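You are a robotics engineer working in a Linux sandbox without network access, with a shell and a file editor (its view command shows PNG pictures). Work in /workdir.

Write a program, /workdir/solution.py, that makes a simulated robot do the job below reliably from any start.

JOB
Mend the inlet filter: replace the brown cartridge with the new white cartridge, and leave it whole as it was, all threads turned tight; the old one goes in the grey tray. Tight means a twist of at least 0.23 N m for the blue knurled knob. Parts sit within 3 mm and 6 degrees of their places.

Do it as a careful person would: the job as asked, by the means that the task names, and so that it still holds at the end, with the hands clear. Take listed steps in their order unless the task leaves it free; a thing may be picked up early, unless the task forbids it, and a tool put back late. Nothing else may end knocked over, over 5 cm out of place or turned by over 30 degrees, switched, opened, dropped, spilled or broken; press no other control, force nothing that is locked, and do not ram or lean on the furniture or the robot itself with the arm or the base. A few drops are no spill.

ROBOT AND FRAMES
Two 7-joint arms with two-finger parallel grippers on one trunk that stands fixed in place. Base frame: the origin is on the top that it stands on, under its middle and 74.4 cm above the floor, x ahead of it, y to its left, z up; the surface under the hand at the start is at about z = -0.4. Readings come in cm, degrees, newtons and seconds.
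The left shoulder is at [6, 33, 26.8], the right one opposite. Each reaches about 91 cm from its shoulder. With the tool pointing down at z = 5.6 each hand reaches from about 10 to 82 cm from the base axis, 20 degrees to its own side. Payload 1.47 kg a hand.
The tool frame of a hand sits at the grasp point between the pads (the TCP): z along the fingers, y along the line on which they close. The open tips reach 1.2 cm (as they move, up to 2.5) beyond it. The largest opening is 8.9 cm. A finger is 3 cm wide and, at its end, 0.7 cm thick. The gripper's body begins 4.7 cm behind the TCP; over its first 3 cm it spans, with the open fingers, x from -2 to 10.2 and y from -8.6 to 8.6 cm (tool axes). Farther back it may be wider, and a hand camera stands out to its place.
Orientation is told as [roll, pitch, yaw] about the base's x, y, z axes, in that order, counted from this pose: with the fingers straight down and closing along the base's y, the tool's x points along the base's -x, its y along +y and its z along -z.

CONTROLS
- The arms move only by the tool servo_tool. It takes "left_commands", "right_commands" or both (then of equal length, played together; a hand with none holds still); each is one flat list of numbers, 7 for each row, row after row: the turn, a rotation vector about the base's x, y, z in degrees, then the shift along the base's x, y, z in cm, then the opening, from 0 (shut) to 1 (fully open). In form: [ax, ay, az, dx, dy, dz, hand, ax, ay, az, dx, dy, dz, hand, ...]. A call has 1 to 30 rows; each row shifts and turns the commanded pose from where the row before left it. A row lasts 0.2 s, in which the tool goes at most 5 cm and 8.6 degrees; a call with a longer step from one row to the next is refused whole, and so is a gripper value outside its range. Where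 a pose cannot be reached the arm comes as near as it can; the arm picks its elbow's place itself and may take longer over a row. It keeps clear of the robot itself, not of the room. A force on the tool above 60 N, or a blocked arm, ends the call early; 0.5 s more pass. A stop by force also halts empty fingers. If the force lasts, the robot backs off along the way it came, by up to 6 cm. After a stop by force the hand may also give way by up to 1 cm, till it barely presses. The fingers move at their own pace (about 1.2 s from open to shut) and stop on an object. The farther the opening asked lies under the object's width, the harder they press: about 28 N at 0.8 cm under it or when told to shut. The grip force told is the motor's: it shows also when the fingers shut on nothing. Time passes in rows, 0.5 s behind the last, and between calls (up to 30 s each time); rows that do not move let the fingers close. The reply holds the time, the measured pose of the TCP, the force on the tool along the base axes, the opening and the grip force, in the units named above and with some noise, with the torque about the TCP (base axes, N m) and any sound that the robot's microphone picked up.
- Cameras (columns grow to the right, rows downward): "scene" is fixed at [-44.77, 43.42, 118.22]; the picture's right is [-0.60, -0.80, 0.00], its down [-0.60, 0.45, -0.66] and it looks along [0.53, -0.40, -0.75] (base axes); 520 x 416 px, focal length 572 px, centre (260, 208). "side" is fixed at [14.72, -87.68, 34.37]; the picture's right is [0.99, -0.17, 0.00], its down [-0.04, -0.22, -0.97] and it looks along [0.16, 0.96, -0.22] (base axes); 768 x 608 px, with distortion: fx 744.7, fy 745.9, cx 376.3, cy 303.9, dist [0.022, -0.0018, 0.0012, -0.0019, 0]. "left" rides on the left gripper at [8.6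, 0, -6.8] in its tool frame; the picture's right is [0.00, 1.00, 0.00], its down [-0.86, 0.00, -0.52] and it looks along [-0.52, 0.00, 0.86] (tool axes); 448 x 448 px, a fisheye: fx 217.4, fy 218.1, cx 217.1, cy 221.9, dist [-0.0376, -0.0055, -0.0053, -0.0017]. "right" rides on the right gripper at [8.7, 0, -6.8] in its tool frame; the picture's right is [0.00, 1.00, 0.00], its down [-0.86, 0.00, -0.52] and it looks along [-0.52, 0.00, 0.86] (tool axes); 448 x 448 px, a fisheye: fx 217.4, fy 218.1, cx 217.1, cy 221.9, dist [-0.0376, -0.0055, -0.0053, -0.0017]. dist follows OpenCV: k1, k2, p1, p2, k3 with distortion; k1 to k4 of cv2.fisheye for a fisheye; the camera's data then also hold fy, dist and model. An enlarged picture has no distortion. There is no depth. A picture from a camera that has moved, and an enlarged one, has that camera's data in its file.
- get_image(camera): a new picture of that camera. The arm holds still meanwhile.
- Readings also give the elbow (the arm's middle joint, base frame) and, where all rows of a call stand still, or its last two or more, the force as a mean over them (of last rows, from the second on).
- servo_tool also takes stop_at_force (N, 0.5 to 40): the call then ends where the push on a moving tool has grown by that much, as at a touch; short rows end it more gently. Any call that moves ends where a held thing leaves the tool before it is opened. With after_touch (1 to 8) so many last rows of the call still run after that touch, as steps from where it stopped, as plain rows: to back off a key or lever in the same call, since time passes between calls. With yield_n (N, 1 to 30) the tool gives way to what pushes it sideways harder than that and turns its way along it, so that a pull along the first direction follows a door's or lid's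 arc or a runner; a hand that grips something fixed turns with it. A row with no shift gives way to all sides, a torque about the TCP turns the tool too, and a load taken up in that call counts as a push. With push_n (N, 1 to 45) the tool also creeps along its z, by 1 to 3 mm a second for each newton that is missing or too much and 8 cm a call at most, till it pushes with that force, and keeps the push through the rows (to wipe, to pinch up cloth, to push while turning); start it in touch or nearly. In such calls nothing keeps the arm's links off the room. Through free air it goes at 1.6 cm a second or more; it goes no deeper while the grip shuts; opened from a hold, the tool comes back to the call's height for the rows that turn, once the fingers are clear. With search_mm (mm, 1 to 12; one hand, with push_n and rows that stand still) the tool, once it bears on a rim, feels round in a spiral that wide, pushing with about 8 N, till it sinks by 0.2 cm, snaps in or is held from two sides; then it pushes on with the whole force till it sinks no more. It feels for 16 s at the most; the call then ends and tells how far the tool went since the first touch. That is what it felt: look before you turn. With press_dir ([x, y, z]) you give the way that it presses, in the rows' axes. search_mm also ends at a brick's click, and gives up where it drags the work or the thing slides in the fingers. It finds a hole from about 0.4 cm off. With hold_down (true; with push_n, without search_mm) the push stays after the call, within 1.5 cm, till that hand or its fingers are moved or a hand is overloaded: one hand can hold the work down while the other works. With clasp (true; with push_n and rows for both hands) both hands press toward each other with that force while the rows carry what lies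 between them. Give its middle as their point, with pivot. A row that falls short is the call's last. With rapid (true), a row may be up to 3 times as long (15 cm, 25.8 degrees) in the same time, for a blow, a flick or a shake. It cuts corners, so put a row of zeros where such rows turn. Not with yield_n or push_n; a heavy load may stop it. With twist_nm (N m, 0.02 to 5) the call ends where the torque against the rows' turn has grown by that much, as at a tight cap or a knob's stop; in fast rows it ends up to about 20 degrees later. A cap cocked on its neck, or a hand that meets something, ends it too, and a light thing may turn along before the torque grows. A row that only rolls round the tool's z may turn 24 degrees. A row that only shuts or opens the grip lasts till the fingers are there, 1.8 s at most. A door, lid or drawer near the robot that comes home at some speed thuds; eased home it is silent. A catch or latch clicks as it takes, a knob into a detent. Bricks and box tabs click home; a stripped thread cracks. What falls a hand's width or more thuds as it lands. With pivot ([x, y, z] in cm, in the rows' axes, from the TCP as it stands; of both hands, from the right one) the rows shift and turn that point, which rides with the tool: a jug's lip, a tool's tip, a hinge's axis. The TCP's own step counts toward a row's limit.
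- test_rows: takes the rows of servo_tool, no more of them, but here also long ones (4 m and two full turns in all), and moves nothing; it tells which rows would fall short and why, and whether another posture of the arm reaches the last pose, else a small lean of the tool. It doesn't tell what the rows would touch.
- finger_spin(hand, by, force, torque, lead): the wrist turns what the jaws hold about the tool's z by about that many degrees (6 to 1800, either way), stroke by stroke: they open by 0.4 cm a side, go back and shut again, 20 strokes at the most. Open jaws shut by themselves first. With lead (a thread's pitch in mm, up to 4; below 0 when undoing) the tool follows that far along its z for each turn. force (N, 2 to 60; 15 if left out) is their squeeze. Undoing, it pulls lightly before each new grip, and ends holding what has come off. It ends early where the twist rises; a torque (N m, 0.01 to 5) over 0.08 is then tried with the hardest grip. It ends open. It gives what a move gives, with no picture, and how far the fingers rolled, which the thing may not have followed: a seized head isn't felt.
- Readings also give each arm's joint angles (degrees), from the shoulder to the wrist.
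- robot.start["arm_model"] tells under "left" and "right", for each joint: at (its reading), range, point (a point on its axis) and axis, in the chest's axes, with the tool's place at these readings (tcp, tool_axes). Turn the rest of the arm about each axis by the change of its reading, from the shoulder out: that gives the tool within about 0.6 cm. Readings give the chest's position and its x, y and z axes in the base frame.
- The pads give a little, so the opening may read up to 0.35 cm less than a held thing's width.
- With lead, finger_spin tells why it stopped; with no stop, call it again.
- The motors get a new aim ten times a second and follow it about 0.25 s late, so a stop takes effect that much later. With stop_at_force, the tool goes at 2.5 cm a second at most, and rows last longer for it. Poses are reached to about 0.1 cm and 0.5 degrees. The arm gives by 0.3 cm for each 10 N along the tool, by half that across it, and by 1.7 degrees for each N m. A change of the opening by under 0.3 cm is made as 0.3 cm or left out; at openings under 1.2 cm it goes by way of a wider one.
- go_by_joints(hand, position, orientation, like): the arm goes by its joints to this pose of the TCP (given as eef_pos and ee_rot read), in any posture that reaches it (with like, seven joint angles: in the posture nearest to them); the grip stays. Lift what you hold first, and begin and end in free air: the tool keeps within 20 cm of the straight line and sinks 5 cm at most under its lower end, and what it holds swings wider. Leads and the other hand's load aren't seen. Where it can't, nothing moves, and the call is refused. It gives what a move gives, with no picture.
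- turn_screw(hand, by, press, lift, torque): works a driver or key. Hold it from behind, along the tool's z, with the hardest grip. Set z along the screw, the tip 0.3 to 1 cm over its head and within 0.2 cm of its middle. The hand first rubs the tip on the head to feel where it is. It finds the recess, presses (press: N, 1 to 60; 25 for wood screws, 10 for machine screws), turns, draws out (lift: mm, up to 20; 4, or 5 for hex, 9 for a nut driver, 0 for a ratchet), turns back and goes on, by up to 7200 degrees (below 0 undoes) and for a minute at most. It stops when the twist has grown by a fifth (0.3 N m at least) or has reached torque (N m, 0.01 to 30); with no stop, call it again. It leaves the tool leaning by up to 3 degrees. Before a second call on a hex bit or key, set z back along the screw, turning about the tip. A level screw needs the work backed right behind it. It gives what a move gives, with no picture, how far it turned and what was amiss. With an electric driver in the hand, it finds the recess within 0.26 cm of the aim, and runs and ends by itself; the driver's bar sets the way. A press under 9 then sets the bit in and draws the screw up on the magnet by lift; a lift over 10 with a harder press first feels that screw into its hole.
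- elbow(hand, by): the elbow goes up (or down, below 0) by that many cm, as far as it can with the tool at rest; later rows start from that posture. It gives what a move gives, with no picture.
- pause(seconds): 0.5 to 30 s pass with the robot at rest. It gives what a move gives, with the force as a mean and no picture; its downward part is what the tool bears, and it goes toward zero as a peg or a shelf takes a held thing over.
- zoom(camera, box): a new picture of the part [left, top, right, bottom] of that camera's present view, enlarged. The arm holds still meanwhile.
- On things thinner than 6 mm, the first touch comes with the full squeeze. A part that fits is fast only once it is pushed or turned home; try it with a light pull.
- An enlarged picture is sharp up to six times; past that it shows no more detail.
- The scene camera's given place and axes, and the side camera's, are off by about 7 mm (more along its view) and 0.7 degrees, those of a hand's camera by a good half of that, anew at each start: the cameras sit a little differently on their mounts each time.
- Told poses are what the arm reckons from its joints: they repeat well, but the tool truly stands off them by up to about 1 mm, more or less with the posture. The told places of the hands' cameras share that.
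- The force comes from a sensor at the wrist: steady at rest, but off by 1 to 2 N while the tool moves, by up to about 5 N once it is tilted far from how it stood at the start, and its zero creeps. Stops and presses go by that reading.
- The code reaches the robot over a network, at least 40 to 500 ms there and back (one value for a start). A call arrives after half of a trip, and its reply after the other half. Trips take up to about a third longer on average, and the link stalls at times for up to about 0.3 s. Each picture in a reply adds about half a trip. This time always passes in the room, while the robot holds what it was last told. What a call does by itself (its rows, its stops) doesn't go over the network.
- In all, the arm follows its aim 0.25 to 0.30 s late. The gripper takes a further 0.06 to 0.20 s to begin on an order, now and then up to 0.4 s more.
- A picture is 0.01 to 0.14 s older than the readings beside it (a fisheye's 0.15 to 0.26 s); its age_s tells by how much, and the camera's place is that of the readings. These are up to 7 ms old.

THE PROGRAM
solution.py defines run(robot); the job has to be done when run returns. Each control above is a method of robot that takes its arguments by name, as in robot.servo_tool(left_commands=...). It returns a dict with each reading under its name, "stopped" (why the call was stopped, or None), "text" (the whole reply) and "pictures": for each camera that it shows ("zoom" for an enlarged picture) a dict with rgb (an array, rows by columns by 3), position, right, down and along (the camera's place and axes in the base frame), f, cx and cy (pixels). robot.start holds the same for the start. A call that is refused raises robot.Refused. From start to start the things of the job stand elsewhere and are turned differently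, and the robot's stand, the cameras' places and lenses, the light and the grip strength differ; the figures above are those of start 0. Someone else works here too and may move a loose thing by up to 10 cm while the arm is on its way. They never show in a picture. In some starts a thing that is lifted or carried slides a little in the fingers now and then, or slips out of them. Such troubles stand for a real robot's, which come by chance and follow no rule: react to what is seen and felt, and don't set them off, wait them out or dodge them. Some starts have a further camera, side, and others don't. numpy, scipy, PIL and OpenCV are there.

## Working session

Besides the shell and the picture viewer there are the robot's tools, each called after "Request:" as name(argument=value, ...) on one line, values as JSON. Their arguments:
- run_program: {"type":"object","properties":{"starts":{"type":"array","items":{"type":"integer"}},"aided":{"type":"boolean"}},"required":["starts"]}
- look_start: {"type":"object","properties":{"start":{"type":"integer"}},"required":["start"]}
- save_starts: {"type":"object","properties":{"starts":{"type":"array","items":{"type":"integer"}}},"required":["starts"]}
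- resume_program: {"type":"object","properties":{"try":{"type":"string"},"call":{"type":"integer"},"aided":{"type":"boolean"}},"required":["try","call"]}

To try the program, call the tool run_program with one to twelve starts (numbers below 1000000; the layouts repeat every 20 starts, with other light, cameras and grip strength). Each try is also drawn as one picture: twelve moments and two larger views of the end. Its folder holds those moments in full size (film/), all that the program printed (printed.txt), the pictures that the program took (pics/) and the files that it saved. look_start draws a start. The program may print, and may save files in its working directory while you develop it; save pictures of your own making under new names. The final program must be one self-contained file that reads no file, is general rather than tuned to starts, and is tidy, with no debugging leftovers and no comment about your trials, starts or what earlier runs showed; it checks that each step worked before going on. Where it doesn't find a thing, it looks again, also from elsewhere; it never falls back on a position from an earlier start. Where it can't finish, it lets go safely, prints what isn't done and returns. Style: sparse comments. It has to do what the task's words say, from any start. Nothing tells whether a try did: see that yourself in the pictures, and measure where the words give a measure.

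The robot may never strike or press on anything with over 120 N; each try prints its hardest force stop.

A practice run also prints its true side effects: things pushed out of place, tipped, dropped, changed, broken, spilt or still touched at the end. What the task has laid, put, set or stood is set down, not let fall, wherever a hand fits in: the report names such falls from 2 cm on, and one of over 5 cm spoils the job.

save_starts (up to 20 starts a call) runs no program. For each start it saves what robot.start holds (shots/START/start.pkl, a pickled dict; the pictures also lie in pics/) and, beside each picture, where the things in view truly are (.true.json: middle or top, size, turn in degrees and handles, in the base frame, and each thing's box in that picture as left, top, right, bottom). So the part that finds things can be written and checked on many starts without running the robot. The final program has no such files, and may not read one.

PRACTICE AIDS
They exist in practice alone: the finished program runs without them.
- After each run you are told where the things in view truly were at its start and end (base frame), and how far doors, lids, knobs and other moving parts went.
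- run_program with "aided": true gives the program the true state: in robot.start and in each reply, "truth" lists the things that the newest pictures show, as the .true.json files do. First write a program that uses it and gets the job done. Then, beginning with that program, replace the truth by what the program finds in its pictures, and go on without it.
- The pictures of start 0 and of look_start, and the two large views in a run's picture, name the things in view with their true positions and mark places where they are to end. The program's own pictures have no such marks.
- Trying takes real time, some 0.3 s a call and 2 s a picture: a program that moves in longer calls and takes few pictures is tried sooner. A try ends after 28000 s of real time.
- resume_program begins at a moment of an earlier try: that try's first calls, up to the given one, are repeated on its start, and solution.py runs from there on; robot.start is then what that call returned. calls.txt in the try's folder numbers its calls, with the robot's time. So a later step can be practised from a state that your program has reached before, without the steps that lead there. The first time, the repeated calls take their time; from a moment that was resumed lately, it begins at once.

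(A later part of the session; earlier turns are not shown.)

```bash
cd /workdir && wc -l src/*.py && cat src/f_job.py
```

```text
  105 src/a_head.py
  173 src/b_view.py
  128 src/c_table.py
  130 src/d_arm.py
   94 src/e_bench.py
  602 src/f_job.py
 1232 total


class Job:
    def __init__(self, robot):
        self.robot = robot
        self.arm = Arm(robot, "left")
        self.bench = None
        self.held = None  # the part in the fingers
        self.hold = None  # and its pose in the tool's frame
        self.setbacks, self.barred_yaws = 0, []  # within the present step
        self.trouble = None

    @property
    def favoured_yaw(self):
        return (90, 140, 45, 180, 10)[self.setbacks % 5]

    # Moving about

    def route(self, goal, shape, room, ceiling):
        """Poses that lead over all that is in the way, low while a part is carried; None if there are none."""
        arm, (place, yaw, lean, opening) = self.arm, goal
        start = (flat(arm.aim), arm.yaw, arm.lean, opening)
        stations = [start] + arm.line(flat(place), yaw, lean, step=2.0 if self.held else 3.0, start=start)
        levels, least = [], None
        for spot, heading, slant, _ in stations:
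            points = spot + shape @ attitude(heading, slant).T
            tried = self.bench.table + np.arange(CARRY if self.held else CRUISE, ceiling) - points[:, 2].min()
            gaps = room.gap(points + tried[:, None, None] * UP)
            least = min(0.8, gaps.max() - 0.1) if least is None else least
            if gaps.max() < least:
                return None
            levels.append(tried[np.argmax(gaps >= min(2.0, gaps.max() - 0.2))])
        levels = ndimage.maximum_filter1d(levels, 3)
        levels[0], levels[-1] = max(levels[0], arm.aim[2]), max(levels[-1], place[2])
        levels = np.minimum(np.maximum.accumulate(levels), np.maximum.accumulate(levels[::-1])[::-1])
        apart = np.abs(np.subtract.outer(*[np.arange(len(levels))] * 2))
        poses = [(arm.aim, arm.yaw, arm.lean, arm.opening)]
        for (spot, *rest), level in zip(stations, np.max(levels - 2.0 * apart, 1)):
            poses += arm.line(spot + UP * level, *rest, step=3.7 if len(poses) > 1 else 2.0, start=poses[-1])
        return poses[1:] + arm.line(place, step=2.0, start=poses[-1])

    def ranked(self, options, hand, room):
        """Those of the options (place, yaw, lean, hover, cost) that leave room for the hand, cheapest first."""
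        ranked = []
        for place, yaw, lean, hover, cost in options:
            yaw, axes = self.arm.unwound(place, yaw), attitude(yaw, lean)
            points = place + hand @ axes.T
            if room.gap(points + UP * hover) > 0.5:
                wrist = place - WRIST * axes[:, 2]
                inward = flat(SHOULDER - wrist)
                forearm = wrist + np.outer([0, 6, 12, 18], unit(inward) + 0.35 * UP)
                cramped = room.gap(points[hand[:, 2] < -3]) < 0.2 or lean < -40 and room.gap(forearm) < 9
                cost += 2 * max(2.5 - room.gap(points), 0) ** 2 + 70 * cramped
                cost += abs(yaw - self.favoured_yaw) / 60 + max(abs(length(inward) - 38) - 20, 0) / 2
                ranked.append((place, yaw, lean, hover, cost))
        return sorted(ranked, key=lambda option: option[-1])

    def go(self, options, opening, part=None):
        """Goes to the best of the options, and stops by its hover above it."""
        arm, hand, room = self.arm, hand_shape(opening), self.bench.room(part)
        options = self.ranked(options, hand, room)
        if self.held:
            shape, opening = np.vstack([hand, body(self.held, self.hold)]), arm.opening
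        else:
            shape, room = hand, self.bench.room(None)
        for ceiling in (24, 36):
            for place, yaw, lean, hover, _ in options:
                poses = self.route((place + UP * hover, yaw, lean, opening), shape, room, ceiling)
                if poses and arm.reaches(poses + arm.line(place, start=poses[-1])):
                    arm.play(poses + poses[-1:])
                    self.check_hold()
                    return place, yaw, lean
        raise Fault("there is no clear way")

    def check_hold(self):
        if self.held and not self.arm.grips(self.held):
            raise Slipped("the part left the fingers")

    def rise(self):
        """Draws the hand and its load straight up, clear of the rod if it is near."""
        arm = self.arm
        shape = np.vstack([hand_shape(arm.opening)] + ([body(self.held, self.hold)] if self.held else []))
        lowest = arm.aim[2] + (shape @ arm.aim_axes.T)[:, 2].min() - self.bench.table
        clear = ROD_TOP + 1.2 if length(flat(arm.aim - self.bench.rod)) < 4 else CARRY
        if lowest < clear and arm.feel(arm.aim + UP * (clear - lowest), 15, 0.5):
            raise Fault("the hand was held back")
        self.check_hold()

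    # Looking

    def survey(self):
        arm, views = self.arm, []
        for place, yaw in SURVEY:
            arm.move(place + turn([0, 0, 100 * self.setbacks]) @ [min(self.setbacks, 1) * 4, 0, 0], yaw)
            views.append(arm.look())
        self.bench = Bench(views, 0.0)
        return True

    def gauge(self):
        """Finds the rod's axis and the camera's mounting by looking round the cap, and its height by touch."""
        arm, bench = self.arm, self.bench
        cap, views = bench.poses[BOWL], []
        arm.move(flat(cap.centre) + UP * max(arm.aim[2], 30), self.favoured_yaw, 0.0, FULL_OPEN)
        for yaw, lean, rise in ((self.favoured_yaw, 0, 11), (STROKE[1], 0, 9), (100, -18, 9), (STROKE[0], 0, 7)):
            arm.move(mark_of(BOWL, cap) + UP * rise, yaw, lean)
            views.append(arm.close_up(mark_of(BOWL, cap), 5))
            if len(views) == 1:
                cap = fit(views, BOWL, cap, (2, 2, 0.5), reach=1.8)
        cap = fit(views, BOWL, cap, (2, 2, 0.7), mount=MOUNT_SPREAD, reach=1.5)
        if cap.match < 0.6:
            raise Fault("the filter's cap was not recognised")
        top = cap.centre + UP * (BOWL.height / 2 + TIP)
        arm.move(top + UP * 4, opening=4.6)
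        arm.steer(top + UP * 3, STROKE[0])
        if not arm.feel(top - UP * 1.5, 3, 0.15) or arm.place[2] > top[2] + 1.3:
            raise Fault("the cap was not felt where it was seen")
        table = arm.place[2] - TIP - BOWL.height - BOWL.seat
        arm.move(arm.aim + UP * 0.6)
        cap = fit(views, BOWL, standing(BOWL, cap.centre, table + BOWL.seat), (1, 1, 0), mount=MOUNT_SPREAD, reach=1.0)
        arm.mount = views[0].mount
        for view in bench.views:
            view.remount(arm.mount)
        bench = self.bench = Bench(bench.views, table)
        bench.rod = flat(cap.centre)
        note('gauge', bench.rod, bench.table, top[2] - arm.place[2] + 0.6, cap.match, arm.mount) #dev
        bench.poses.update({part: bench.seated(part) for part in (KNOB, BOWL, ORANGE, BLACK, OLD)})
        bench.poses[NEW] = standing(NEW, bench.poses[NEW].centre, bench.table)
        return True

    def look(self):
        view = self.arm.look()
        if self.held:
            self.bench.poses[self.held] = self.held_pose()
            view.blank(view.bare, self.held, self.held_pose())
        return view

    def overlook(self, point):
        inward = unit(flat(MIDDLE - point))
        options = [(flat(point) + inward * shift + UP * (self.bench.table + 22), yaw, 0.0, 0.0, shift)
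                   for shift in (0, 5, 10, 16, 24) for yaw in range(0, 360, 45)]
        self.go(options, self.arm.opening if self.held else FULL_OPEN, self.held)
        view = self.look()
        self.bench.review(view, self.held)
        return view

    def refit(self, part, pose, reach=1.0):
        """Looks closely at where a part should be."""
        view = self.arm.close_up(mark_of(part, pose), part.radius + 1.2 + reach)
        if self.bench.on_rod(pose):
            return self.bench.settled(part, best_of(fit([view], part, pose, (0.2, 0.2, 1), reach=span)
                                                    for span in (0.25, reach)))
        seen = fit([view], part, pose, tilt=(0, 0, 10 * pose.lies), reach=reach)
        return right_way_round([view], part, seen, self.bench.table) if part is KNOB and pose.tilt < 10 else seen

    def seek_on_rod(self, part):
        bench = self.bench
        guesses = [standing(part, bench.rod, bench.table + foot) for foot in np.arange(part.seat, ROD_TOP + 1, 1.2)]
        view = self.arm.close_up(np.mean([mark_of(part, guess) for guess in guesses], 0), 7)
        return bench.settled(part, best_of(fit([view], part, guess, (0.2, 0.2, 1), (3, 3, 0)) for guess in guesses))

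    def circle(self, point, radius):
        """Close-ups of a point from three sides."""
        views = []
        for heading in (200, 100, 0):
            options = [(point + attitude(yaw) @ [back, 0, -rise], yaw, 0.0, 0.0,
                        abs((yaw - heading + 180) % 360 - 180) / 8 + rise / 2 - back)
                       for yaw in range(0, 360, 20) for back in (3, -3) for rise in (9, 14)]
            self.go(options, FULL_OPEN)
            views.append(self.arm.close_up(point, radius))
        return views

    def sightings(self, part):
        bench = self.bench
        for point in [bench.poses[part].centre] + [np.array(place) for place, _ in SURVEY[::-1]]:
            view = self.overlook(point)
            yield self.refit(part, bench.poses[part])
            if part is not KNOB and length(flat(self.arm.place - bench.rod)) < 12:
                yield self.seek_on_rod(part)
            hints = []
            for place in bench.places_of(part, view):
                yield self.refit(part, standing(part, place, bench.table), 1.5)
                hints.append(any_pose([self.arm.close_up(place, 5.5)], part, place, bench.table))
                note('hint', part.name, hints[-1].centre, hints[-1].tilt, hints[-1].match) #dev
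            hint = best_of(hint for hint in hints if bench.is_free_for(part, hint))
            if hint.match > 0.5:
                place = hint.centre if part.reversible else mark_of(part, hint)
                pose = any_pose(self.circle(place, 4 + part.height / 2), part, place, bench.table)
                yield bench.resting(part, pose)

    def locate(self, part):
        bench = self.bench
        if part is KNOB and bench.on_rod(bench.poses[part]) and self.grip_knob():
            return bench.seated(part)
        for pose in self.sightings(part):
            note('sighting', part.name, pose.centre, pose.tilt, pose.match, truth_of(part)) #dev
            if pose.match > (0.4 if pose.lies else 0.7) and bench.is_free_for(part, pose):
                bench.poses[part] = pose
                return pose
        raise Fault(f"the {part.name} was not found")

    # Taking and setting down

    def grasp(self, part, pose, yaw, lean):
        """The TCP's place for gripping a part near its upper end."""
        axes = attitude(yaw, lean)
        if lean == 0 and pose.tilt < 15:
            return pose.centre + UP * (part.height / 2 - part.depth + TIP)
        end = pose.axis * np.sign(pose.axis[2] + 0.5)
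        place = pose.centre + end * max(part.height / 2 - 1.5, 0) - axes @ [-0.4, 0, TIP - 0.9]
        lowest = place[2] + (hand_shape(2 * part.radius) @ axes.T)[:, 2].min()
        return place + UP * max(self.bench.table + 0.25 - lowest, 0)

    def ways_to_grip(self, part, pose):
        """The fingers close across the part's axis, best at a lean from which it can be stood upright."""
        heading = heading_of(pose.axis)
        for yaw in (heading, heading + 180) if pose.lies else range(0, 360, 15):
            for lean in (0.0,) if self.bench.on_rod(pose) else (0.0, 18.0, 28.0, -30.0, -72.0):
                _, turns = righting(pose.axis @ attitude(yaw, lean))
                cost = abs(lean) / 3 + 60 * (turns % 2 if part.reversible else turns)
                cost += sum(15 * np.cos(np.radians(yaw - barred)) ** 6 for barred in self.barred_yaws)
                yield self.grasp(part, pose, yaw, lean), yaw, lean, 4.5, cost

    def pick(self, part, pose):
        arm, bench = self.arm, self.bench
        if part is KNOB and bench.on_rod(pose):
            return self.unscrew()
        _, yaw, lean = self.go(self.ways_to_grip(part, pose), 2 * part.radius + 1.8, part)
        seen = self.refit(part, pose, 0.6)
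        note('hover', part.name, yaw, lean, seen.centre - pose.centre, seen.match) #dev
        if seen.match < (0.3 if pose.lies else 0.55) or length(mark_of(part, seen) - mark_of(part, pose)) > 0.7:
            raise Fault(f"the {part.name} is no longer where it was")
        place = self.grasp(part, seen, yaw, lean)
        arm.steer(place + UP * 3.3, yaw, lean)
        if arm.feel(place, 5, 0.4) and arm.place[2] > place[2] + 0.4:
            self.barred_yaws.append(yaw)
            if pose.lies:
                self.roll_clear(part, seen)
            raise Fault("the fingers met something")
        arm.fingers(2 * part.radius - 0.9)
        if not arm.grips(part):
            raise Fault(f"the {part.name} was not gripped")
        self.take(part, seen)
        self.rise()

    def roll_clear(self, part, pose):
        """Draws a lying part by its top away from what it lies against."""
        arm, room = self.arm, self.bench.room(part)
        side = unit(np.cross(pose.axis, UP))
        side = max(side, -side, key=lambda way: room.gap(body(part, pose) + 2.5 * way))
        top = pose.centre - side + UP * (rest_height(part, pose.axis) + TIP)
        self.rise()
        self.go([(top, heading_of(way), 0.0, 2.5, 0.0) for way in (side, -side)], 1.4, part)
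        if arm.feel(top - UP, 3):
            arm.play(arm.line(arm.aim + 4.2 * side, step=0.3), push_n=4)
            arm.adopt()

    def take(self, part, pose):
        between_pads = self.arm.axes * [1, 0, 1]
        self.held = part
        self.hold = Pose((pose.centre - self.arm.place) @ between_pads, unit(pose.axis @ between_pads))

    def held_pose(self):
        return Pose(self.arm.place + self.arm.axes @ self.hold.centre, self.arm.axes @ self.hold.axis)

    def release(self):
        arm, part = self.arm, self.held
        pose = self.held_pose()
        self.bench.poses[part] = Pose(pose.centre, UP if pose.tilt < 18 else pose.axis)
        self.held = None
        arm.fingers(2 * part.radius + 1.5)

    def inspect_hold(self):
        """Looks how the part sits in the fingers; tells whether that could be made out."""
        arm, part, guess = self.arm, self.held, self.held_pose()
        view = arm.close_up(mark_of(part, guess), part.radius + 2)
        seen = fit([view], part, guess, (1, 1, 0), reach=0.4)
        slid = best_of(fit([view], part, guess, (1, 1, 1), (10, 10, 0), reach=reach) for reach in (0.8, 1.5))
        note('held', part.name, (slid.centre - guess.centre) @ arm.axes, slid.tilt, slid.match, (seen.centre - arm.place) @ arm.axes, seen.match, truth_of(part), 'SLID' * bool(slid.match > seen.match + 0.15)) #dev
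        seen = slid if slid.match > seen.match + 0.15 else seen
        if seen.match > 0.5:
            self.hold = Pose((seen.centre - arm.place) @ arm.axes, seen.axis @ arm.axes)
        return seen.match > 0.5

    def bring(self, spots):
        """Holds the part over one of the spots, upright or else on its side; gives the TCP's place on landing."""
        part, hold, hand = self.held, self.hold, hand_shape(2 * self.held.radius + 1.5)
        lean, turns = righting(hold.axis)
        drop = -(np.vstack([hand, body(part, hold)]) @ attitude(0, lean).T)[:, 2].min()
        room, options = self.bench.room(part), []
        for (rank, spot), yaw in product(enumerate(spots), range(0, 360, 15)):
            axes, cost = attitude(yaw, lean), 3.0 * rank
            if turns:
                laid = Pose(spot + UP * rest_height(part, axes @ hold.axis), axes @ hold.axis)
                cost += min((way[-1] for way in self.ranked(self.ways_to_grip(part, laid), hand, room)), default=200)
            options.append((spot - flat(axes @ hold.centre) + UP * drop, yaw, lean, CARRY, cost))
        return self.go(options, 2 * part.radius + 1.5, part)[0]

    def set_down(self, place, ground):
        arm, part = self.arm, self.held
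        if not arm.feel(place + UP * 1.0, 3, 0.5) and not arm.feel(place - UP * 1.0, 3, 0.2):
            raise Fault(f"the {part.name} found no support")
        note('down', part.name, place, arm.yaw, arm.lean, arm.place[2] - place[2]) #dev
        if arm.place[2] > place[2] + 1.2:
            raise Fault(f"the {part.name} met something")
        self.release()
        pose = self.bench.poses[part]
        pose.centre[2] = ground + rest_height(part, pose.axis)

    def park(self):
        lean, turns = righting(self.hold.axis)
        near, elbow_room = (MIDDLE, 14) if turns or lean < -35 else (self.arm.place, 9)
        spots = self.bench.free_spots(self.held, near, elbow_room)
        place, hold = self.bring(spots), self.hold
        self.bench.review(self.look(), self.held)
        self.inspect_hold()
        still_free = self.bench.free_spots(self.held, near, elbow_room)
        if max(length(spots[0] - still_free[0]) / 6, length(hold.centre - self.hold.centre),
               2 * length(hold.axis - self.hold.axis)) > 0.5:
            place = self.bring(still_free)
        self.set_down(place, self.bench.table)

    def scrap(self):
        bench = self.bench
        self.overlook(bench.tray.centre)
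        floor = flat(bench.tray.centre) + UP * (bench.table + TRAY_FLOOR)
        place = self.bring([floor + turn([0, 0, bench.tray.yaw]) @ [shift, 0, 0] for shift in (0, 2.8, -2.8)])
        view = self.look()
        if np.nansum(view.plan(view.bare, floor[2])[bench.tray.outside(CELLS) < -1]) > 6:
            raise Fault("the tray is no longer where it was")
        self.set_down(place, floor[2])

    # Work on the rod

    def held_straight(self):
        return -self.hold.axis[2] > np.cos(np.radians(5)) and abs(self.hold.centre[0]) < 0.5

    def align(self, yaws):
        """Holds the part over the rod; gives the yaw, or None if it is not straight in the fingers."""
        part = self.held
        if not self.held_straight():
            return None
        seat = self.bench.seated(part).centre
        fall = ROD_TOP + 2 - part.seat
        aside = np.array([3.8 if part is KNOB else 0, 0, 0])  # or the cap would lie behind it, blue on blue
        options = [(seat - attitude(yaw) @ (self.hold.centre + aside), yaw, 0.0, fall, 0.0) for yaw in yaws]
        _, yaw, _ = self.go(options, 2 * part.radius + 1.5, part)
        if not (self.inspect_hold() and self.held_straight()):
            return None
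        self.arm.move(seat + UP * fall - attitude(yaw) @ self.hold.centre, step=1.5)
        return yaw

    def lower(self, foot, yaw, force, step):
        """Lowers the held part along the rod's axis; tells whether it met resistance."""
        arm = self.arm
        place = standing(self.held, self.bench.rod, self.bench.table + foot).centre - attitude(yaw) @ self.hold.centre
        arm.adopt()
        arm.play([(flat(place) + UP * (arm.aim[2] - 0.1), yaw, 0.0, arm.opening)])
        return arm.feel(place, force, step)

    def foot_height(self):
        return self.held_pose().centre[2] - self.held.height / 2 - self.bench.table

    def slide_on(self, yaw):
        arm, part = self.arm, self.held
        self.lower(ROD_TOP + 0.5, yaw, 5, 0.5)
        if not self.lower(ROD_TOP - 0.6, yaw, 6, 0.3):
            self.lower(part.seat - 0.5, yaw, 8, 0.4)
        for _ in range(3):
            note('foot', self.foot_height() - part.seat, arm.reading('ft_force')) #dev
            if self.foot_height() < part.seat + 0.25:
                break
            arm.wiggle()
            note('search', arm.reply['stopped']) #dev
            arm.move(arm.aim + UP * 0.1)
            arm.feel(arm.aim - UP * (self.foot_height() - part.seat + 0.5), 8, 0.4)
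        self.check_hold()
        if self.foot_height() > part.seat + 0.8:
            raise Fault(f"the {part.name} did not slide home")
        self.release()

    def grip_knob(self):
        """Tells whether the knob is on the rod, and holds it if so."""
        arm, bench = self.arm, self.bench
        place = bench.rod + UP * (bench.table + KNOB.seat + 0.55 + TIP)
        if length(arm.aim - place) > 1:
            self.go([(place, STROKE[0], 0.0, 3.0, 0.0)], 5.2, KNOB)
            arm.steer(place + UP * 2.4, STROKE[0])
        if arm.feel(place, 5):
            return False
        arm.fingers(KNOB_SHUT)
        return arm.grips(KNOB)

    def regrip(self, place, yaw):
        arm = self.arm
        opened = (arm.aim, arm.yaw, arm.lean, KNOB_OPEN)
        arm.play([opened] + arm.line(place, yaw, 0.0, start=opened))
        arm.adopt()
        arm.play([(place, yaw, 0.0, KNOB_OPEN)] + [(place, yaw, 0.0, KNOB_SHUT)] * 2)
        if not arm.grips(KNOB):
            raise Fault("the knob was not gripped")

    def comes_off(self):
        """Pulls lightly on the gripped knob."""
        arm, place = self.arm, self.arm.aim
        if not arm.feel(place + UP * 0.8, 4, 0.1):
            return True
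        arm.play([(place, arm.yaw, arm.lean, arm.opening)])
        return False

    def unscrew(self):
        arm, bench = self.arm, self.bench
        place = bench.rod + UP * arm.aim[2]
        for stroke in range(24):
            if stroke:
                self.regrip(place, STROKE[0])
            place = place + UP * STROKE_LEAD * (stroke < 14)
            arm.play(arm.line(place, STROKE[1]))
            if self.comes_off():
                note('strokes', stroke + 1) #dev
                self.take(KNOB, standing(KNOB, arm.place, bench.table + ROD_TOP + 0.7))
                return self.rise()
        raise Fault("the knob did not come off")

    def start_thread(self):
        """Sets the held knob on the rod and gives it a first turn; gives the height of its foot."""
        arm = self.arm
        self.lower(ROD_TOP + 0.5, STROKE[1], 3, 0.4)
        if not self.lower(KNOB.seat + 0.2, STROKE[1], 3, 0.1):
            raise Fault("the knob did not meet the rod")
        foot = self.foot_height()
        note('knob lands', foot) #dev
        self.held, self.bench.poses[KNOB] = None, self.bench.seated(KNOB)
        arm.play([(arm.aim - UP * 0.08, arm.yaw, arm.lean, arm.opening)])
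        return foot

    def screw_down(self, foot):
        """Turns the gripped knob till it seats, slowly near the end; tells whether it then got tight."""
        arm, bench = self.arm, self.bench
        place = arm.aim
        for stroke in range(20):
            if stroke or arm.yaw < STROKE[1] - 5:
                place = bench.rod + UP * max(place[2], bench.table + KNOB.seat + 0.35 + TIP)
                self.regrip(place, STROKE[1])
            count = 18 if foot - stroke * STROKE_LEAD > KNOB.seat + 0.35 else 60
            poses = [(place - UP * STROKE_LEAD * t, STROKE[1] + (STROKE[0] - STROKE[1]) * t, 0.0, KNOB_SHUT)
                     for t in np.arange(1, count + 1) / count]
            place = poses[-1][0]
            if arm.play(poses, twist_nm=0.12) and self.tighten():
                note('tight after', stroke, arm.yaw) #dev
                return True
        return False

    def tighten(self):
        """Tells whether small steps bring the twist up to the torque, or as near to it as the pads allow."""
        arm = self.arm
        self.regrip(self.bench.rod + UP * arm.aim[2], STROKE[1] - 40)
        twists = []
        for step in range(36):
            twists.append([arm.twist(yaw) for yaw in [arm.yaw - 3] * 3])  # the reading flutters
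            if SPY.truth: arm.look() #dev
            note('twist', arm.yaw, np.array(twists[-1]), SPY.truth.get('blue knurled knob', {}).get('yaw')) #dev
            peaks, means = np.max(twists, 1), np.mean(twists, 1)
            if means.max() > max(2 * TORQUE - 0.01 * step, 1.15 * TORQUE) or np.sum(peaks > 2.2 * TORQUE) > 1:
                print(f"The knob took a twist of {means.max():.2f} N m, {peaks.max():.2f} at the peak.")
                return True
            if step > 6 and peaks[-8:].max() < 0.55 * TORQUE:
                break
        return False

    def knob_is_home(self):
        arm, bench = self.arm, self.bench
        top = bench.rod + UP * (bench.table + KNOB.seat + KNOB.height + TIP + 0.15)
        arm.fingers(KNOB_OPEN)
        arm.move(top + UP * 2, step=1.5)
        arm.fingers(1.6)
        arm.feel(top - UP * 0.5, 3, 0.15)
        excess = arm.place[2] - top[2]
        note('knob top', excess) #dev
        arm.move(top + UP * 3)
        return abs(excess) < 0.25

    # The steps: each does what is next and tells whether its aim is seen to be reached

    def take_off(self, part):
        if not self.held:
            pose = self.locate(part)
            if pose.tilt < 10 and length(flat(pose.centre - self.bench.rod)) > part.radius + 5.5:
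                return True
            self.pick(part, pose)
        self.park()

    def discard(self):
        if not self.held:
            pose = self.locate(OLD)
            if self.bench.tray.outside(pose.centre) < -1.2 and pose.centre[2] < self.bench.table + 3:
                return True
            self.pick(OLD, pose)
        if abs(righting(self.hold.axis)[0]) < 20:
            self.scrap()
        else:
            self.park()

    def clear_rod(self):
        """The rest need not wait for a brown cartridge that has got away; the last step sees to it."""
        astray = self.setbacks > 4 and not self.held and not self.bench.on_rod(self.bench.poses[OLD])
        return astray or self.discard()

    def put_on(self, part):
        if not self.held:
            pose = self.locate(part)
            if length(pose.centre - self.bench.seated(part).centre) < 0.1:
                return True
            self.pick(part, pose)
        yaw = self.align(range(0, 360, 15))
        if yaw is None:
            self.park()
        else:
            self.slide_on(yaw)

    def screw_on(self):
        foot = KNOB.seat
        if not self.held:
            pose = self.locate(KNOB)
            if not self.bench.on_rod(pose):
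                self.pick(KNOB, pose)
        if self.held:
            if self.align(STROKE[1:]) is None:
                return self.park()
            foot = self.start_thread()
        tight = self.screw_down(foot)
        if self.knob_is_home():
            if not tight:
                raise Fault("the knob did not get tight")
            return True
        if self.grip_knob():
            self.unscrew()
            self.park()

    def recover(self):
        """Lets go of what is not held fast, and gets clear."""
        arm = self.arm
        arm.reply = self.robot.pause(seconds=0.5)
        if self.held and not arm.grips(self.held):
            self.release()
        elif not self.held:
            arm.fingers(max(arm.opening, arm.reading("width") + 1.2))
        if self.bench:
            self.rise()

    def persist(self, step, *parts):
        self.setbacks, self.barred_yaws = 0, []
        for _ in range(16):
            try:
                if self.trouble:
                    self.recover()
                self.trouble = None
                if step(*parts):
                    return
            except (Fault, self.robot.Refused, ValueError) as fault:
                note('FAULT', step.__name__, [part.name for part in parts], fault, type(fault).__name__ * isinstance(fault, ValueError)) #dev
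                self.setbacks, self.trouble = self.setbacks + 1, fault
                if self.setbacks > 8:
                    break
        raise Fault(self.trouble or "too many attempts came to nothing")

    def prepare(self):
        other = Arm(self.robot, "right")
        for arm in (self.arm, other):
            arm.move(flat(arm.aim) + UP * 41)
        other.take_posture((30, 72, 42), 150, [45, 0, -105, 85, 0, 90, -90])
        self.arm.take_posture((34, 16, 40), 60, [30, -25, 0, 115, 0, 90, -90])
        return True

    def withdraw(self):
        if self.held:
            self.park()
        if self.bench:
            self.go([(MIDDLE + UP * 36, yaw, 0.0, 0.0, 0.0) for yaw in range(0, 360, 45)], FULL_OPEN)
        return True


def run(robot):
    robot = Spy(robot) #dev
    job = Job(robot)
    steps = [("make room for the left arm", job.prepare), ("find the things", job.survey),
             ("measure the filter", job.gauge),
             *[(f"take off the {part.name}", job.take_off, part) for part in (KNOB, BOWL, ORANGE, BLACK)],
             ("take out the brown cartridge", job.clear_rod),
             *[(f"put on the {part.name}", job.put_on, part) for part in (NEW, BLACK, ORANGE, BOWL)],
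             ("screw the knob tight", job.screw_on), ("have the brown cartridge in the tray", job.discard)]
    try:
        while steps:
            note('STEP', steps[0][0]) #dev
            job.persist(*steps[0][1:])
            steps.pop(0)
        print("Done.")
    except Fault as fault:
        print(f"Stopped, as {fault}. Not done: {'; '.join(step[0] for step in steps)}.")
    try:
        job.persist(job.withdraw)
    except Fault as fault:
        print(f"The hand is not clear, as {fault}.")
```

```bash
cd /workdir && cat src/a_head.py src/d_arm.py
```

```text
"""Replaces the cartridge of the inlet filter, guided by the hand cameras and by touch. Units: cm, degrees, N."""
from dataclasses import dataclass, replace
from itertools import product

import cv2
import numpy as np
from scipy import ndimage
from scipy.optimize import least_squares
from scipy.spatial.transform import Rotation

UP = np.array([0.0, 0.0, 1.0])
TOOL_DOWN = np.diag([-1.0, 1.0, -1.0])
FULL_OPEN = 8.9
HOUSING = np.s_[395:430, 150:290]  # the white gripper body in its own camera's picture
WRIST = 24.0  # its distance behind the TCP
TIP = 2.4  # reach of the half-shut fingertips beyond the TCP

ROD_TOP = 13.1  # heights count from the table
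TRAY_RIM = 3.0
TRAY_FLOOR = 0.4
TRAY_HALF = np.array([7.5, 6.0])
CARRY = 5.0  # least height of a carried part
CRUISE = 11.0  # and of an empty hand on its way

CELLS = np.stack(np.meshgrid(np.arange(-10.0, 71), np.arange(-55.0, 66), 0, indexing="ij"), -1)[:, :, 0]
LEVELS = np.arange(29.0)
MIDDLE = np.array([28.0, 2.0, 0.0])  # of the space before the robot
SHOULDER = np.array([6.0, 33.0, 0.0])
OFF_ROBOT = np.min([np.hypot(CELLS[..., 0] - x, CELLS[..., 1] - y) - size
                    for x, y, size in ((0, 0, 5), (6, 33, 9), (6, -33, 9))], 0)
SURVEY = (((46, 8, 37), 150), ((34, 28, 37), 60), ((36, -12, 37), 45), ((27, 0, 35), 0))
STROKE = (10.0, 190.0)  # the yaws between which the knob is turned
STROKE_LEAD = 0.075  # its travel in one stroke
KNOB_SHUT, KNOB_OPEN = 2.5, 4.8
TORQUE = 0.23  # N m
MOUNT_SPREAD = (0.25, 0.25, 0.6, 0.4, 0.4, 0.4)


@dataclass(frozen=True)
class Part:
    name: str
    radius: float
    height: float
    seat: float  # height of its foot in the whole filter
    depth: float  # how far below its top the fingertips take it
    hue: str
    contrast: float  # least step in that hue against the table
    mark: tuple  # (radius, height) of the circles that bound its piece of that hue
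    reversible: bool = True

    @property
    def mark_height(self):
        return (self.mark[0][1] + self.mark[-1][1]) / 2


KNOB = Part("knob", 1.8, 1.8, 12.1, 1.5, "blue", 0.7, ((1.78, 0.0), (1.78, 1.45), (1.5, 1.8)), False)
BOWL = Part("bowl", 2.85, 9.3, 2.8, 2.4, "blue", 0.7, ((2.85, 8.9), (2.85, 9.15), (2.7, 9.3)), False)
ORANGE = Part("orange ring", 2.1, 1.7, 9.5, 1.5, "orange", 0.4, ((2.1, 0.0), (2.1, 1.66)))
BLACK = Part("black ring", 2.1, 2.4, 7.1, 2.1, "black", 0.6, ((2.1, 0.02), (2.1, 2.36)))
OLD = Part("brown cartridge", 2.1, 3.6, 3.5, 0.9, "blue", 0.3, ((2.1, 3.33), (2.07, 3.6)))
NEW = Part("white cartridge", 2.1, 3.6, 3.5, 0.9, "blue", 0.7, ((2.1, 3.33), (2.07, 3.6)))
WALL = replace(BOWL, mark=((2.7, 0.0), (2.7, 8.9)))


class Fault(Exception):
    """A step did not work."""


class Slipped(Fault):
    """The part is no longer in the fingers."""


def turn(vector):
    return Rotation.from_rotvec(vector, degrees=True).as_matrix()


def turn_between(start, end):
    return Rotation.from_matrix(end @ start.T).as_rotvec(degrees=True)


def attitude(yaw, lean=0.0):
    """Tool axes for a yaw; a positive lean lowers the hand camera."""
    return turn([0, 0, yaw]) @ turn([0, -lean, 0]) @ TOOL_DOWN


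def length(vectors):
    return np.linalg.norm(vectors, axis=-1)


def unit(vectors):
    return vectors / np.maximum(length(vectors), 1e-9)[..., None]


def flat(vectors):
    return vectors * np.array([1.0, 1.0, 0.0])


def heading_of(vector):
    return np.degrees(np.arctan2(vector[1], vector[0]))


def righting(axis):
    """The lean that sets a part with this axis in the tool's frame down flat, and the quarter turns it then lacks."""
    turns, lean = divmod(np.degrees(np.arctan2(-axis[0], -axis[2])) + 67, 90)
    return (lean - 67) * (abs(lean - 67) > 3), abs(turns)


class Arm:
    """Keeps track of one hand's commanded pose: place, unwrapped yaw, lean and opening."""

    def __init__(self, robot, side):
        self.robot, self.side = robot, side
        self.sign = 1 if side == "left" else -1
        self.reply = robot.start
        self.mount = np.zeros(6)
        self.palette = palette_of(View(robot.start["pictures"][side], self.mount))
        self.yaw = self.lean = 0.0
        self.opening = FULL_OPEN
        self.adopt()

    def reading(self, name):
        return np.array(self.reply[f"{self.side}_{name}"], float)

    @property
    def place(self):
        return self.reading("eef_pos")

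    @property
    def axes(self):
        return Rotation.from_euler("xyz", self.reading("ee_rot"), degrees=True).as_matrix() @ TOOL_DOWN

    def adopt(self):
        """Takes the measured pose as the commanded one."""
        self.aim, self.aim_axes = self.place, self.axes
        yaw = heading_of(self.aim_axes[:, 1]) - 90
        self.yaw += (yaw - self.yaw + 180) % 360 - 180
        self.lean = np.degrees(np.arcsin(-self.aim_axes[2, 0]))

    def unwound(self, place, yaw):
        """The same yaw, counted so that the wrist stays within its range at that place."""
        bearing = heading_of(place - SHOULDER * [1, self.sign, 0])
        return bearing + self.sign * (self.sign * (yaw - bearing) % 360)

    def take_posture(self, place, yaw, joints):
        """Goes by the joints; place and yaw are mirrored for the right arm."""
        self.reply = self.robot.go_by_joints(hand=self.side, position=[place[0], self.sign * place[1], place[2]],
                                             orientation=[0, 0, self.sign * yaw], like=joints)
        self.yaw = self.sign * yaw
        self.adopt()

    def rows(self, poses):
        rows, place, axes = [], self.aim, self.aim_axes
        for goal, yaw, lean, opening in poses:
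            goal_axes = attitude(yaw, lean)
            rows += [*turn_between(axes, goal_axes), *(goal - place), min(opening / FULL_OPEN, 1.0)]
            place, axes = goal, goal_axes
        return {f"{self.side}_commands": [float(v) for v in rows]}

    def play(self, poses, **options):
        """Goes through the poses; tells whether a touch or twist that was asked for ended it."""
        for first in range(0, len(poses), 30):
            batch, start = poses[first:first + 30], self.aim
            self.reply = self.robot.servo_tool(**self.rows(batch), **options)
            why = self.reply["stopped"] or ""
            goal, yaw, lean, self.opening = batch[-1]
            if not why and "out of reach" not in self.reply["text"]:
                self.aim, self.aim_axes, self.yaw, self.lean = goal, attitude(yaw, lean), yaw, lean
                continue
            if "row's line" in why and abs(yaw - self.yaw) + abs(lean - self.lean) < 1.5:
                way = unit(goal - start)
                self.aim = start + way * ((self.place - start) @ way)
                return True
            self.yaw = (self.yaw + yaw) / 2
            self.adopt()
            if "left the tool" in why:
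                raise Slipped("the part left the fingers")
            if "row's line" in why or "torque grew" in why:
                return True
            raise Fault(why or "a pose was out of reach")
        return False

    def line(self, place=None, yaw=None, lean=None, opening=None, step=4.0, start=None):
        start = start or (self.aim, self.yaw, self.lean, self.opening)
        end = [old if new is None else new for old, new in zip(start, (place, yaw, lean, opening))]
        shift = np.asarray(end[0], float) - start[0]
        swing = np.hypot(end[1] - start[1], end[2] - start[2])
        pure_roll = length(shift[:2]) < 0.05 and abs(shift[2]) < 0.2 and start[2] == end[2] == 0
        count = int(max(1, np.ceil(length(shift) / step), np.ceil(swing / (15 if pure_roll else 7))))
        return [(start[0] + shift * t, start[1] + (end[1] - start[1]) * t, start[2] + (end[2] - start[2]) * t, end[3])
                for t in np.arange(1, count + 1) / count]

    def move(self, place=None, yaw=None, lean=None, opening=None, step=3.0):
        poses = self.line(place, yaw, lean, opening, step)
        self.play(poses + poses[-1:])

    def steer(self, place, yaw, lean=0.0, step=1.5):
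        """A move that also makes up for what the arm is off by now."""
        self.adopt()
        self.move(place, yaw, lean, step=step)

    def feel(self, place, force, step=0.25):
        return self.play(self.line(place, step=step), stop_at_force=force)

    def wiggle(self):
        """Feels round for the way in, under a light push."""
        self.reply = self.robot.servo_tool(**self.rows(self.line() * 2), push_n=8, search_mm=3)
        self.adopt()

    def twist(self, yaw):
        self.play(self.line(yaw=yaw))
        return self.reading("torque")[2]

    def fingers(self, opening):
        self.play([(self.aim, self.yaw, self.lean, opening)] * 3)

    def reaches(self, poses):
        stride = -(-len(poses) // 29)
        return "every row" in self.robot.test_rows(**self.rows(poses[::stride] + poses[-1:]))["text"]

    def grips(self, part):
        return abs(self.reading("width") - 2 * part.radius) < 0.45 and self.reading("finger_force") > 5

    def look(self):
        return Overview(self.robot.get_image(camera=self.side)["pictures"][self.side], self.mount, self.palette)

    def close_up(self, centre, radius):
        """An enlarged picture of the ball round a point."""
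        start = self.robot.start
        view = View(start["pictures"][self.side], self.mount)
        then = Rotation.from_euler("xyz", start[f"{self.side}_ee_rot"], degrees=True).as_matrix() @ TOOL_DOWN
        point = start[f"{self.side}_eef_pos"] + then @ self.axes.T @ (centre - self.place)
        half = np.clip(view.f * radius / length(point - view.place), 25, 130)
        middle = np.clip(view.project(point), half, np.array(view.light.shape[1::-1]) - half)
        box = [int(v) for v in (*(middle - half), *(middle + half))]
        return View(self.robot.zoom(camera=self.side, box=box)["pictures"]["zoom"], self.mount)
```

```bash
cd /workdir && cat src/c_table.py src/e_bench.py
```

```text
def tints(view):
    return cv2.blur(view.light[..., ::2] - view.light[..., 1:2], (3, 3))


def palette_of(view):
    """The tint of white, from the hand's housing, and how the table's differs from it."""
    tint = tints(view)
    white = np.median(tint[HOUSING], (0, 1))
    pixels = view.project(CELLS[length(CELLS - MIDDLE) < 40])
    seen = np.stack([sample(layer, pixels) for layer in np.moveaxis(tint - white, 2, 0)], 1)
    return white, np.median(seen[seen[:, 0] - seen[:, 1] > 0.12], 0)


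def patch_sizes(mask):
    patches, _ = ndimage.label(mask)
    return np.bincount(patches.ravel())[patches]


class Overview(View):
    """A whole picture of a hand camera, with the bare table marked in it."""

    def __init__(self, picture, mount, palette):
        super().__init__(picture, mount)
        white, wood = palette
        tint, full = tints(self) - white, length(wood)
        along, aside = tint @ wood / full, tint @ [wood[1], -wood[0]] / full
        bare = (along > 0.5 * full) & (along < 1.5 * full + 0.08) & (np.abs(aside) < 0.04 + 0.3 * along)
        self.plain = {name: np.median(hue[bare]) for name, hue in self.hues.items()}
        self.plain["blue"] = white[1] - white[0]
        bare = ndimage.binary_opening(bare & (self.hues["black"] < self.plain["black"] + 0.9), np.ones((3, 3)))
        bare &= patch_sizes(bare) > 600
        self.bare, self.islands = bare.astype(float), ~bare & (patch_sizes(~bare) < 3500)

    def plan(self, image, height):
        """An image laid out on the cells at a height; NaN where the picture shows the hand or nothing."""
        pixels = self.project(CELLS + UP * height)
        across, down = np.moveaxis((pixels - [self.picture["cx"], self.picture["cy"]]) / self.f, -1, 0)
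        shown = (np.hypot(across, down) < 0.97) & ((down < 0.08) | (np.abs(across) > 0.65) & (down < 0.35))
        return np.where(shown, sample(image, pixels), np.nan)

    def blank(self, image, part, pose):
        cv2.fillConvexPoly(image, cv2.convexHull(self.project(body(part, pose, 0.3)).astype(np.int32)), np.nan)


def carve(views, table):
    """An upper bound of the height on each cell: wherever bare table shows through, there is air."""
    heights = np.full(CELLS.shape[:2], LEVELS[-1])
    for view in views:
        for level in LEVELS:
            heights[(view.plan(view.bare, table + level) > 0.5) & (heights > level)] = level
    return ndimage.grey_closing(heights, 3)


def merged(layers, unseen):
    return np.ma.masked_invalid(layers).mean(0).filled(unseen)


def contrast(layer, inside, around):
    return cv2.filter2D(layer, -1, inside / inside.sum() - around / around.sum())


def likely_places(views, part, height, allowed, others):
    """Where patches of a part's hue and about its size lie, if they are at that height; best first."""
    layers = []
    for view in views:
        alike = np.clip(2 * (cv2.blur(view.hues[part.hue], (3, 3)) - view.plain[part.hue]) / part.contrast - 1, 0, 1)
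        alike = np.maximum(alike, 0.4 * view.islands)
        for other, pose in others:
            view.blank(alike, other, pose)
        layers.append(view.plan(alike, height))
    distance = np.hypot(*np.mgrid[-6:7, -6:7])
    score = contrast(merged(layers, 0), distance < part.radius, np.abs(distance - part.radius - 1.8) < 0.8)
    peaks = (score == ndimage.maximum_filter(score, 5)) & (score > 0.05) & allowed
    return (CELLS[peaks] + UP * height)[np.argsort(-score[peaks])][:2 + 2 * len(views)]


@dataclass
class Tray:
    centre: np.ndarray
    yaw: float
    match: float = 0.0

    def outside(self, points):
        """How far points lie outside the rim; below 0 within it."""
        return np.max(np.abs((points - self.centre) @ turn([0, 0, self.yaw]))[..., :2] - TRAY_HALF, -1)


def find_tray(views, table, allowed):
    covered = merged([1 - view.plan(view.bare, table + TRAY_RIM / 2) for view in views], 0.5)
    offsets = np.moveaxis(np.mgrid[-13:14, -13:14, :1], 0, -1)[:, :, 0]
    found = []
    for yaw in range(0, 180, 6):
        outside = Tray(np.zeros(3), yaw).outside(offsets)
        score = contrast(covered, np.abs(outside + 1.2) < 1.2, np.abs(outside - 1.6) < 1) * allowed
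        found.append(Tray(CELLS.reshape(-1, 3)[score.argmax()] + UP * table, yaw, score.max()))
    return best_of(found)


def body(part, pose, margin=0.0):
    """Points all over a part."""
    angle, radius, z = np.meshgrid(np.linspace(0, 2 * np.pi, 16, endpoint=False), [0.5, 1], np.linspace(-1, 1, 10))
    points = np.stack([radius * np.cos(angle), radius * np.sin(angle), z], -1).reshape(-1, 3)
    return pose.centre + points * (np.array([part.radius, part.radius, part.height / 2]) + margin) @ frame(pose.axis).T


def hand_shape(opening):
    """Points on the fingers, the housing, the camera and the wrist, in the tool's frame."""
    fingers = [(x, opening / 2 + out, z) for x in (-1.5, 0, 1.5)
               for out, z in ((0, TIP), (0.8, TIP), (1.3, 0), (2.2, -2), (4, -3.5), (4.2, -6))]
    housing = [(x, y, -4.7) for x in (-2, 0, 2, 4.5, 7, 10.2) for y in (0, 2.5)]
    wrist = [(x, y, z) for x, y in ((-4, 0), (-3.5, 4), (0, 7.5), (3.5, 4), (4, 0)) for z in (-8, -12, -16, -20)]
    joint = [(x, y, z) for x, y in ((-6.5, 0), (-3, 6), (3, 6), (6.5, 0)) for z in (-25, -31)]
    half = np.array(fingers + housing + wrist + joint + [(11.5, 2, -8), (11.5, 2, -11)])
    return np.vstack([half, half * [1, -1, 1]])


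class Room:
    """Tells how far points are from all that stands on the table."""

    def __init__(self, heights, table):
        self.corner = CELLS[0, 0] + UP * table
        self.field = ndimage.distance_transform_edt(np.arange(45) >= heights[..., None]) - 0.5

    def gap(self, points):
        index = np.moveaxis(points - self.corner, -1, 0)
        return ndimage.map_coordinates(self.field, index, order=1, mode="nearest").min(-1)


class Bench:
    """What is known of the table and the things on it."""

    def __init__(self, views, table):
        self.views, self.table = views, table
        self.fixed = carve(views, table)
        near = (OFF_ROBOT > 1) & (length(CELLS - MIDDLE) < 45)
        self.poses = {}
        for part, foot in ((BOWL, table + BOWL.seat), (NEW, table)):
            places = likely_places(views, part, foot + part.mark_height, near, self.poses.items())
            self.poses[part] = best_of(fit(views, part, standing(part, place, foot), (2, 2, 1), reach=1.2)
                                       for place in places)
            note('survey', part.name, np.array([fit(views, part, standing(part, place, foot), (2, 2, 1), reach=1.2).match for place in places])) #dev
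            if self.poses[part].match < 0.25:
                raise Fault(f"the {part.name} was not found")
        self.rod = flat(self.poses[BOWL].centre)
        self.tray = find_tray(views, table, near & (length(CELLS - self.rod) > 8))
        if self.tray.match < 0.65:
            raise Fault("the tray was not found")
        for zone, top in ((length(CELLS - self.rod) < 8, 3), (length((CELLS - self.rod) / [6, 14, 1]) < 1, 3),
                          (length(flat(CELLS - self.poses[NEW].centre)) < 4, 0),
                          (self.tray.outside(CELLS) < 2.5, 0), (OFF_ROBOT < 3, 1)):
            self.fixed[zone] = np.minimum(self.fixed[zone], top)

    def seated(self, part):
        return standing(part, self.rod, self.table + part.seat)

    def settled(self, part, pose):
        """A part that is seen about in its seat has no room to be anywhere else."""
        seated = self.seated(part)
        return Pose(seated.centre, UP, pose.match) if length(pose.centre - seated.centre) < 0.55 else pose

    def resting(self, part, pose):
        """A part that is seen about flat on the table, on an end or on its side, is so."""
        axis = unit(pose.axis * UP if abs(pose.axis[2]) > 0.7 else flat(pose.axis))
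        centre = flat(pose.centre) + UP * (self.table + rest_height(part, axis))
        close = axis @ pose.axis > 0.985 and length(centre - pose.centre) < (1.0 if part is BOWL else 0.45)
        return Pose(centre, axis, pose.match) if close else pose

    def on_rod(self, pose):
        return length(flat(pose.centre - self.rod)) < 1.2

    def heights(self, without):
        heights = np.maximum(self.fixed, TRAY_RIM * (np.abs(self.tray.outside(CELLS) + 0.1) < 0.6))
        heights[length(CELLS - self.rod) < 0.9] = ROD_TOP
        for part, pose in self.others(without):
            points = body(part, pose) - CELLS[0, 0]
            index = np.clip(points[:, :2].round().astype(int), 0, np.array(heights.shape) - 1)
            np.maximum.at(heights, tuple(index.T), points[:, 2] - self.table)
        return heights

    def room(self, without):
        return Room(self.heights(without), self.table)

    def free_spots(self, part, near, elbow_room):
        """Places on the table with room for a part and the hand; best first."""
        heights = self.heights(part)
        wants = ((ndimage.distance_transform_edt(heights == 0), 8.5 if part is BOWL else 6.5),
                 (ndimage.distance_transform_edt(heights < 5), elbow_room), (OFF_ROBOT, 12), (CELLS[..., 0], 15))
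        cost = length(flat(CELLS - near)) + sum(np.maximum(want - have, 0) ** 2 * 100 / want ** 2 * 2
                                                for have, want in wants)
        spots = []
        for _ in range(3):
            spots.append(CELLS.reshape(-1, 3)[cost.argmin()] + UP * self.table)
            cost[length(flat(CELLS - spots[-1])) < 5] = np.inf
        return spots

    def others(self, part):
        return [(other, pose) for other, pose in self.poses.items() if other is not part]

    def places_of(self, part, view):
        allowed = ndimage.minimum_filter(self.fixed, 3) < 4
        places = likely_places([view], part, self.table + part.radius, allowed, self.others(part))
        return [view.toward(place, self.table + part.mark_height) for place in places]

    def is_free_for(self, part, pose):
        return self.on_rod(pose) or all(length(pose.centre - known.centre) > 1.6 for _, known in self.others(part))

    def review(self, view, held):
        """Follows the tray and the standing parts, should they have been moved."""
        tray = find_tray([view], self.table, ndimage.maximum_filter(self.fixed, 7) == 0)
        if tray.match > 0.75:
            if length(flat(tray.centre - self.tray.centre)) > 1.5: note('REVIEW tray', self.tray.centre, tray.centre, tray.match, SPY.truth.get('grey tray', {}).get('centre')) #dev
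            self.tray = tray
        for part, pose in self.others(held):
            if self.on_rod(pose) or pose.tilt > 10 or fit([view], part, pose, (0.3, 0.3, 0), reach=0.5).match > 0.5:
                continue
            found = best_of(fit([view], part, standing(part, place, self.table), reach=1.2)
                            for place in self.places_of(part, view) if length(flat(place - pose.centre)) < 13)
            if found.match > 0.8 and self.is_free_for(part, found):
                note('REVIEW', part.name, pose.centre, found.centre, found.match, truth_of(part)) #dev
                self.poses[part] = found
```

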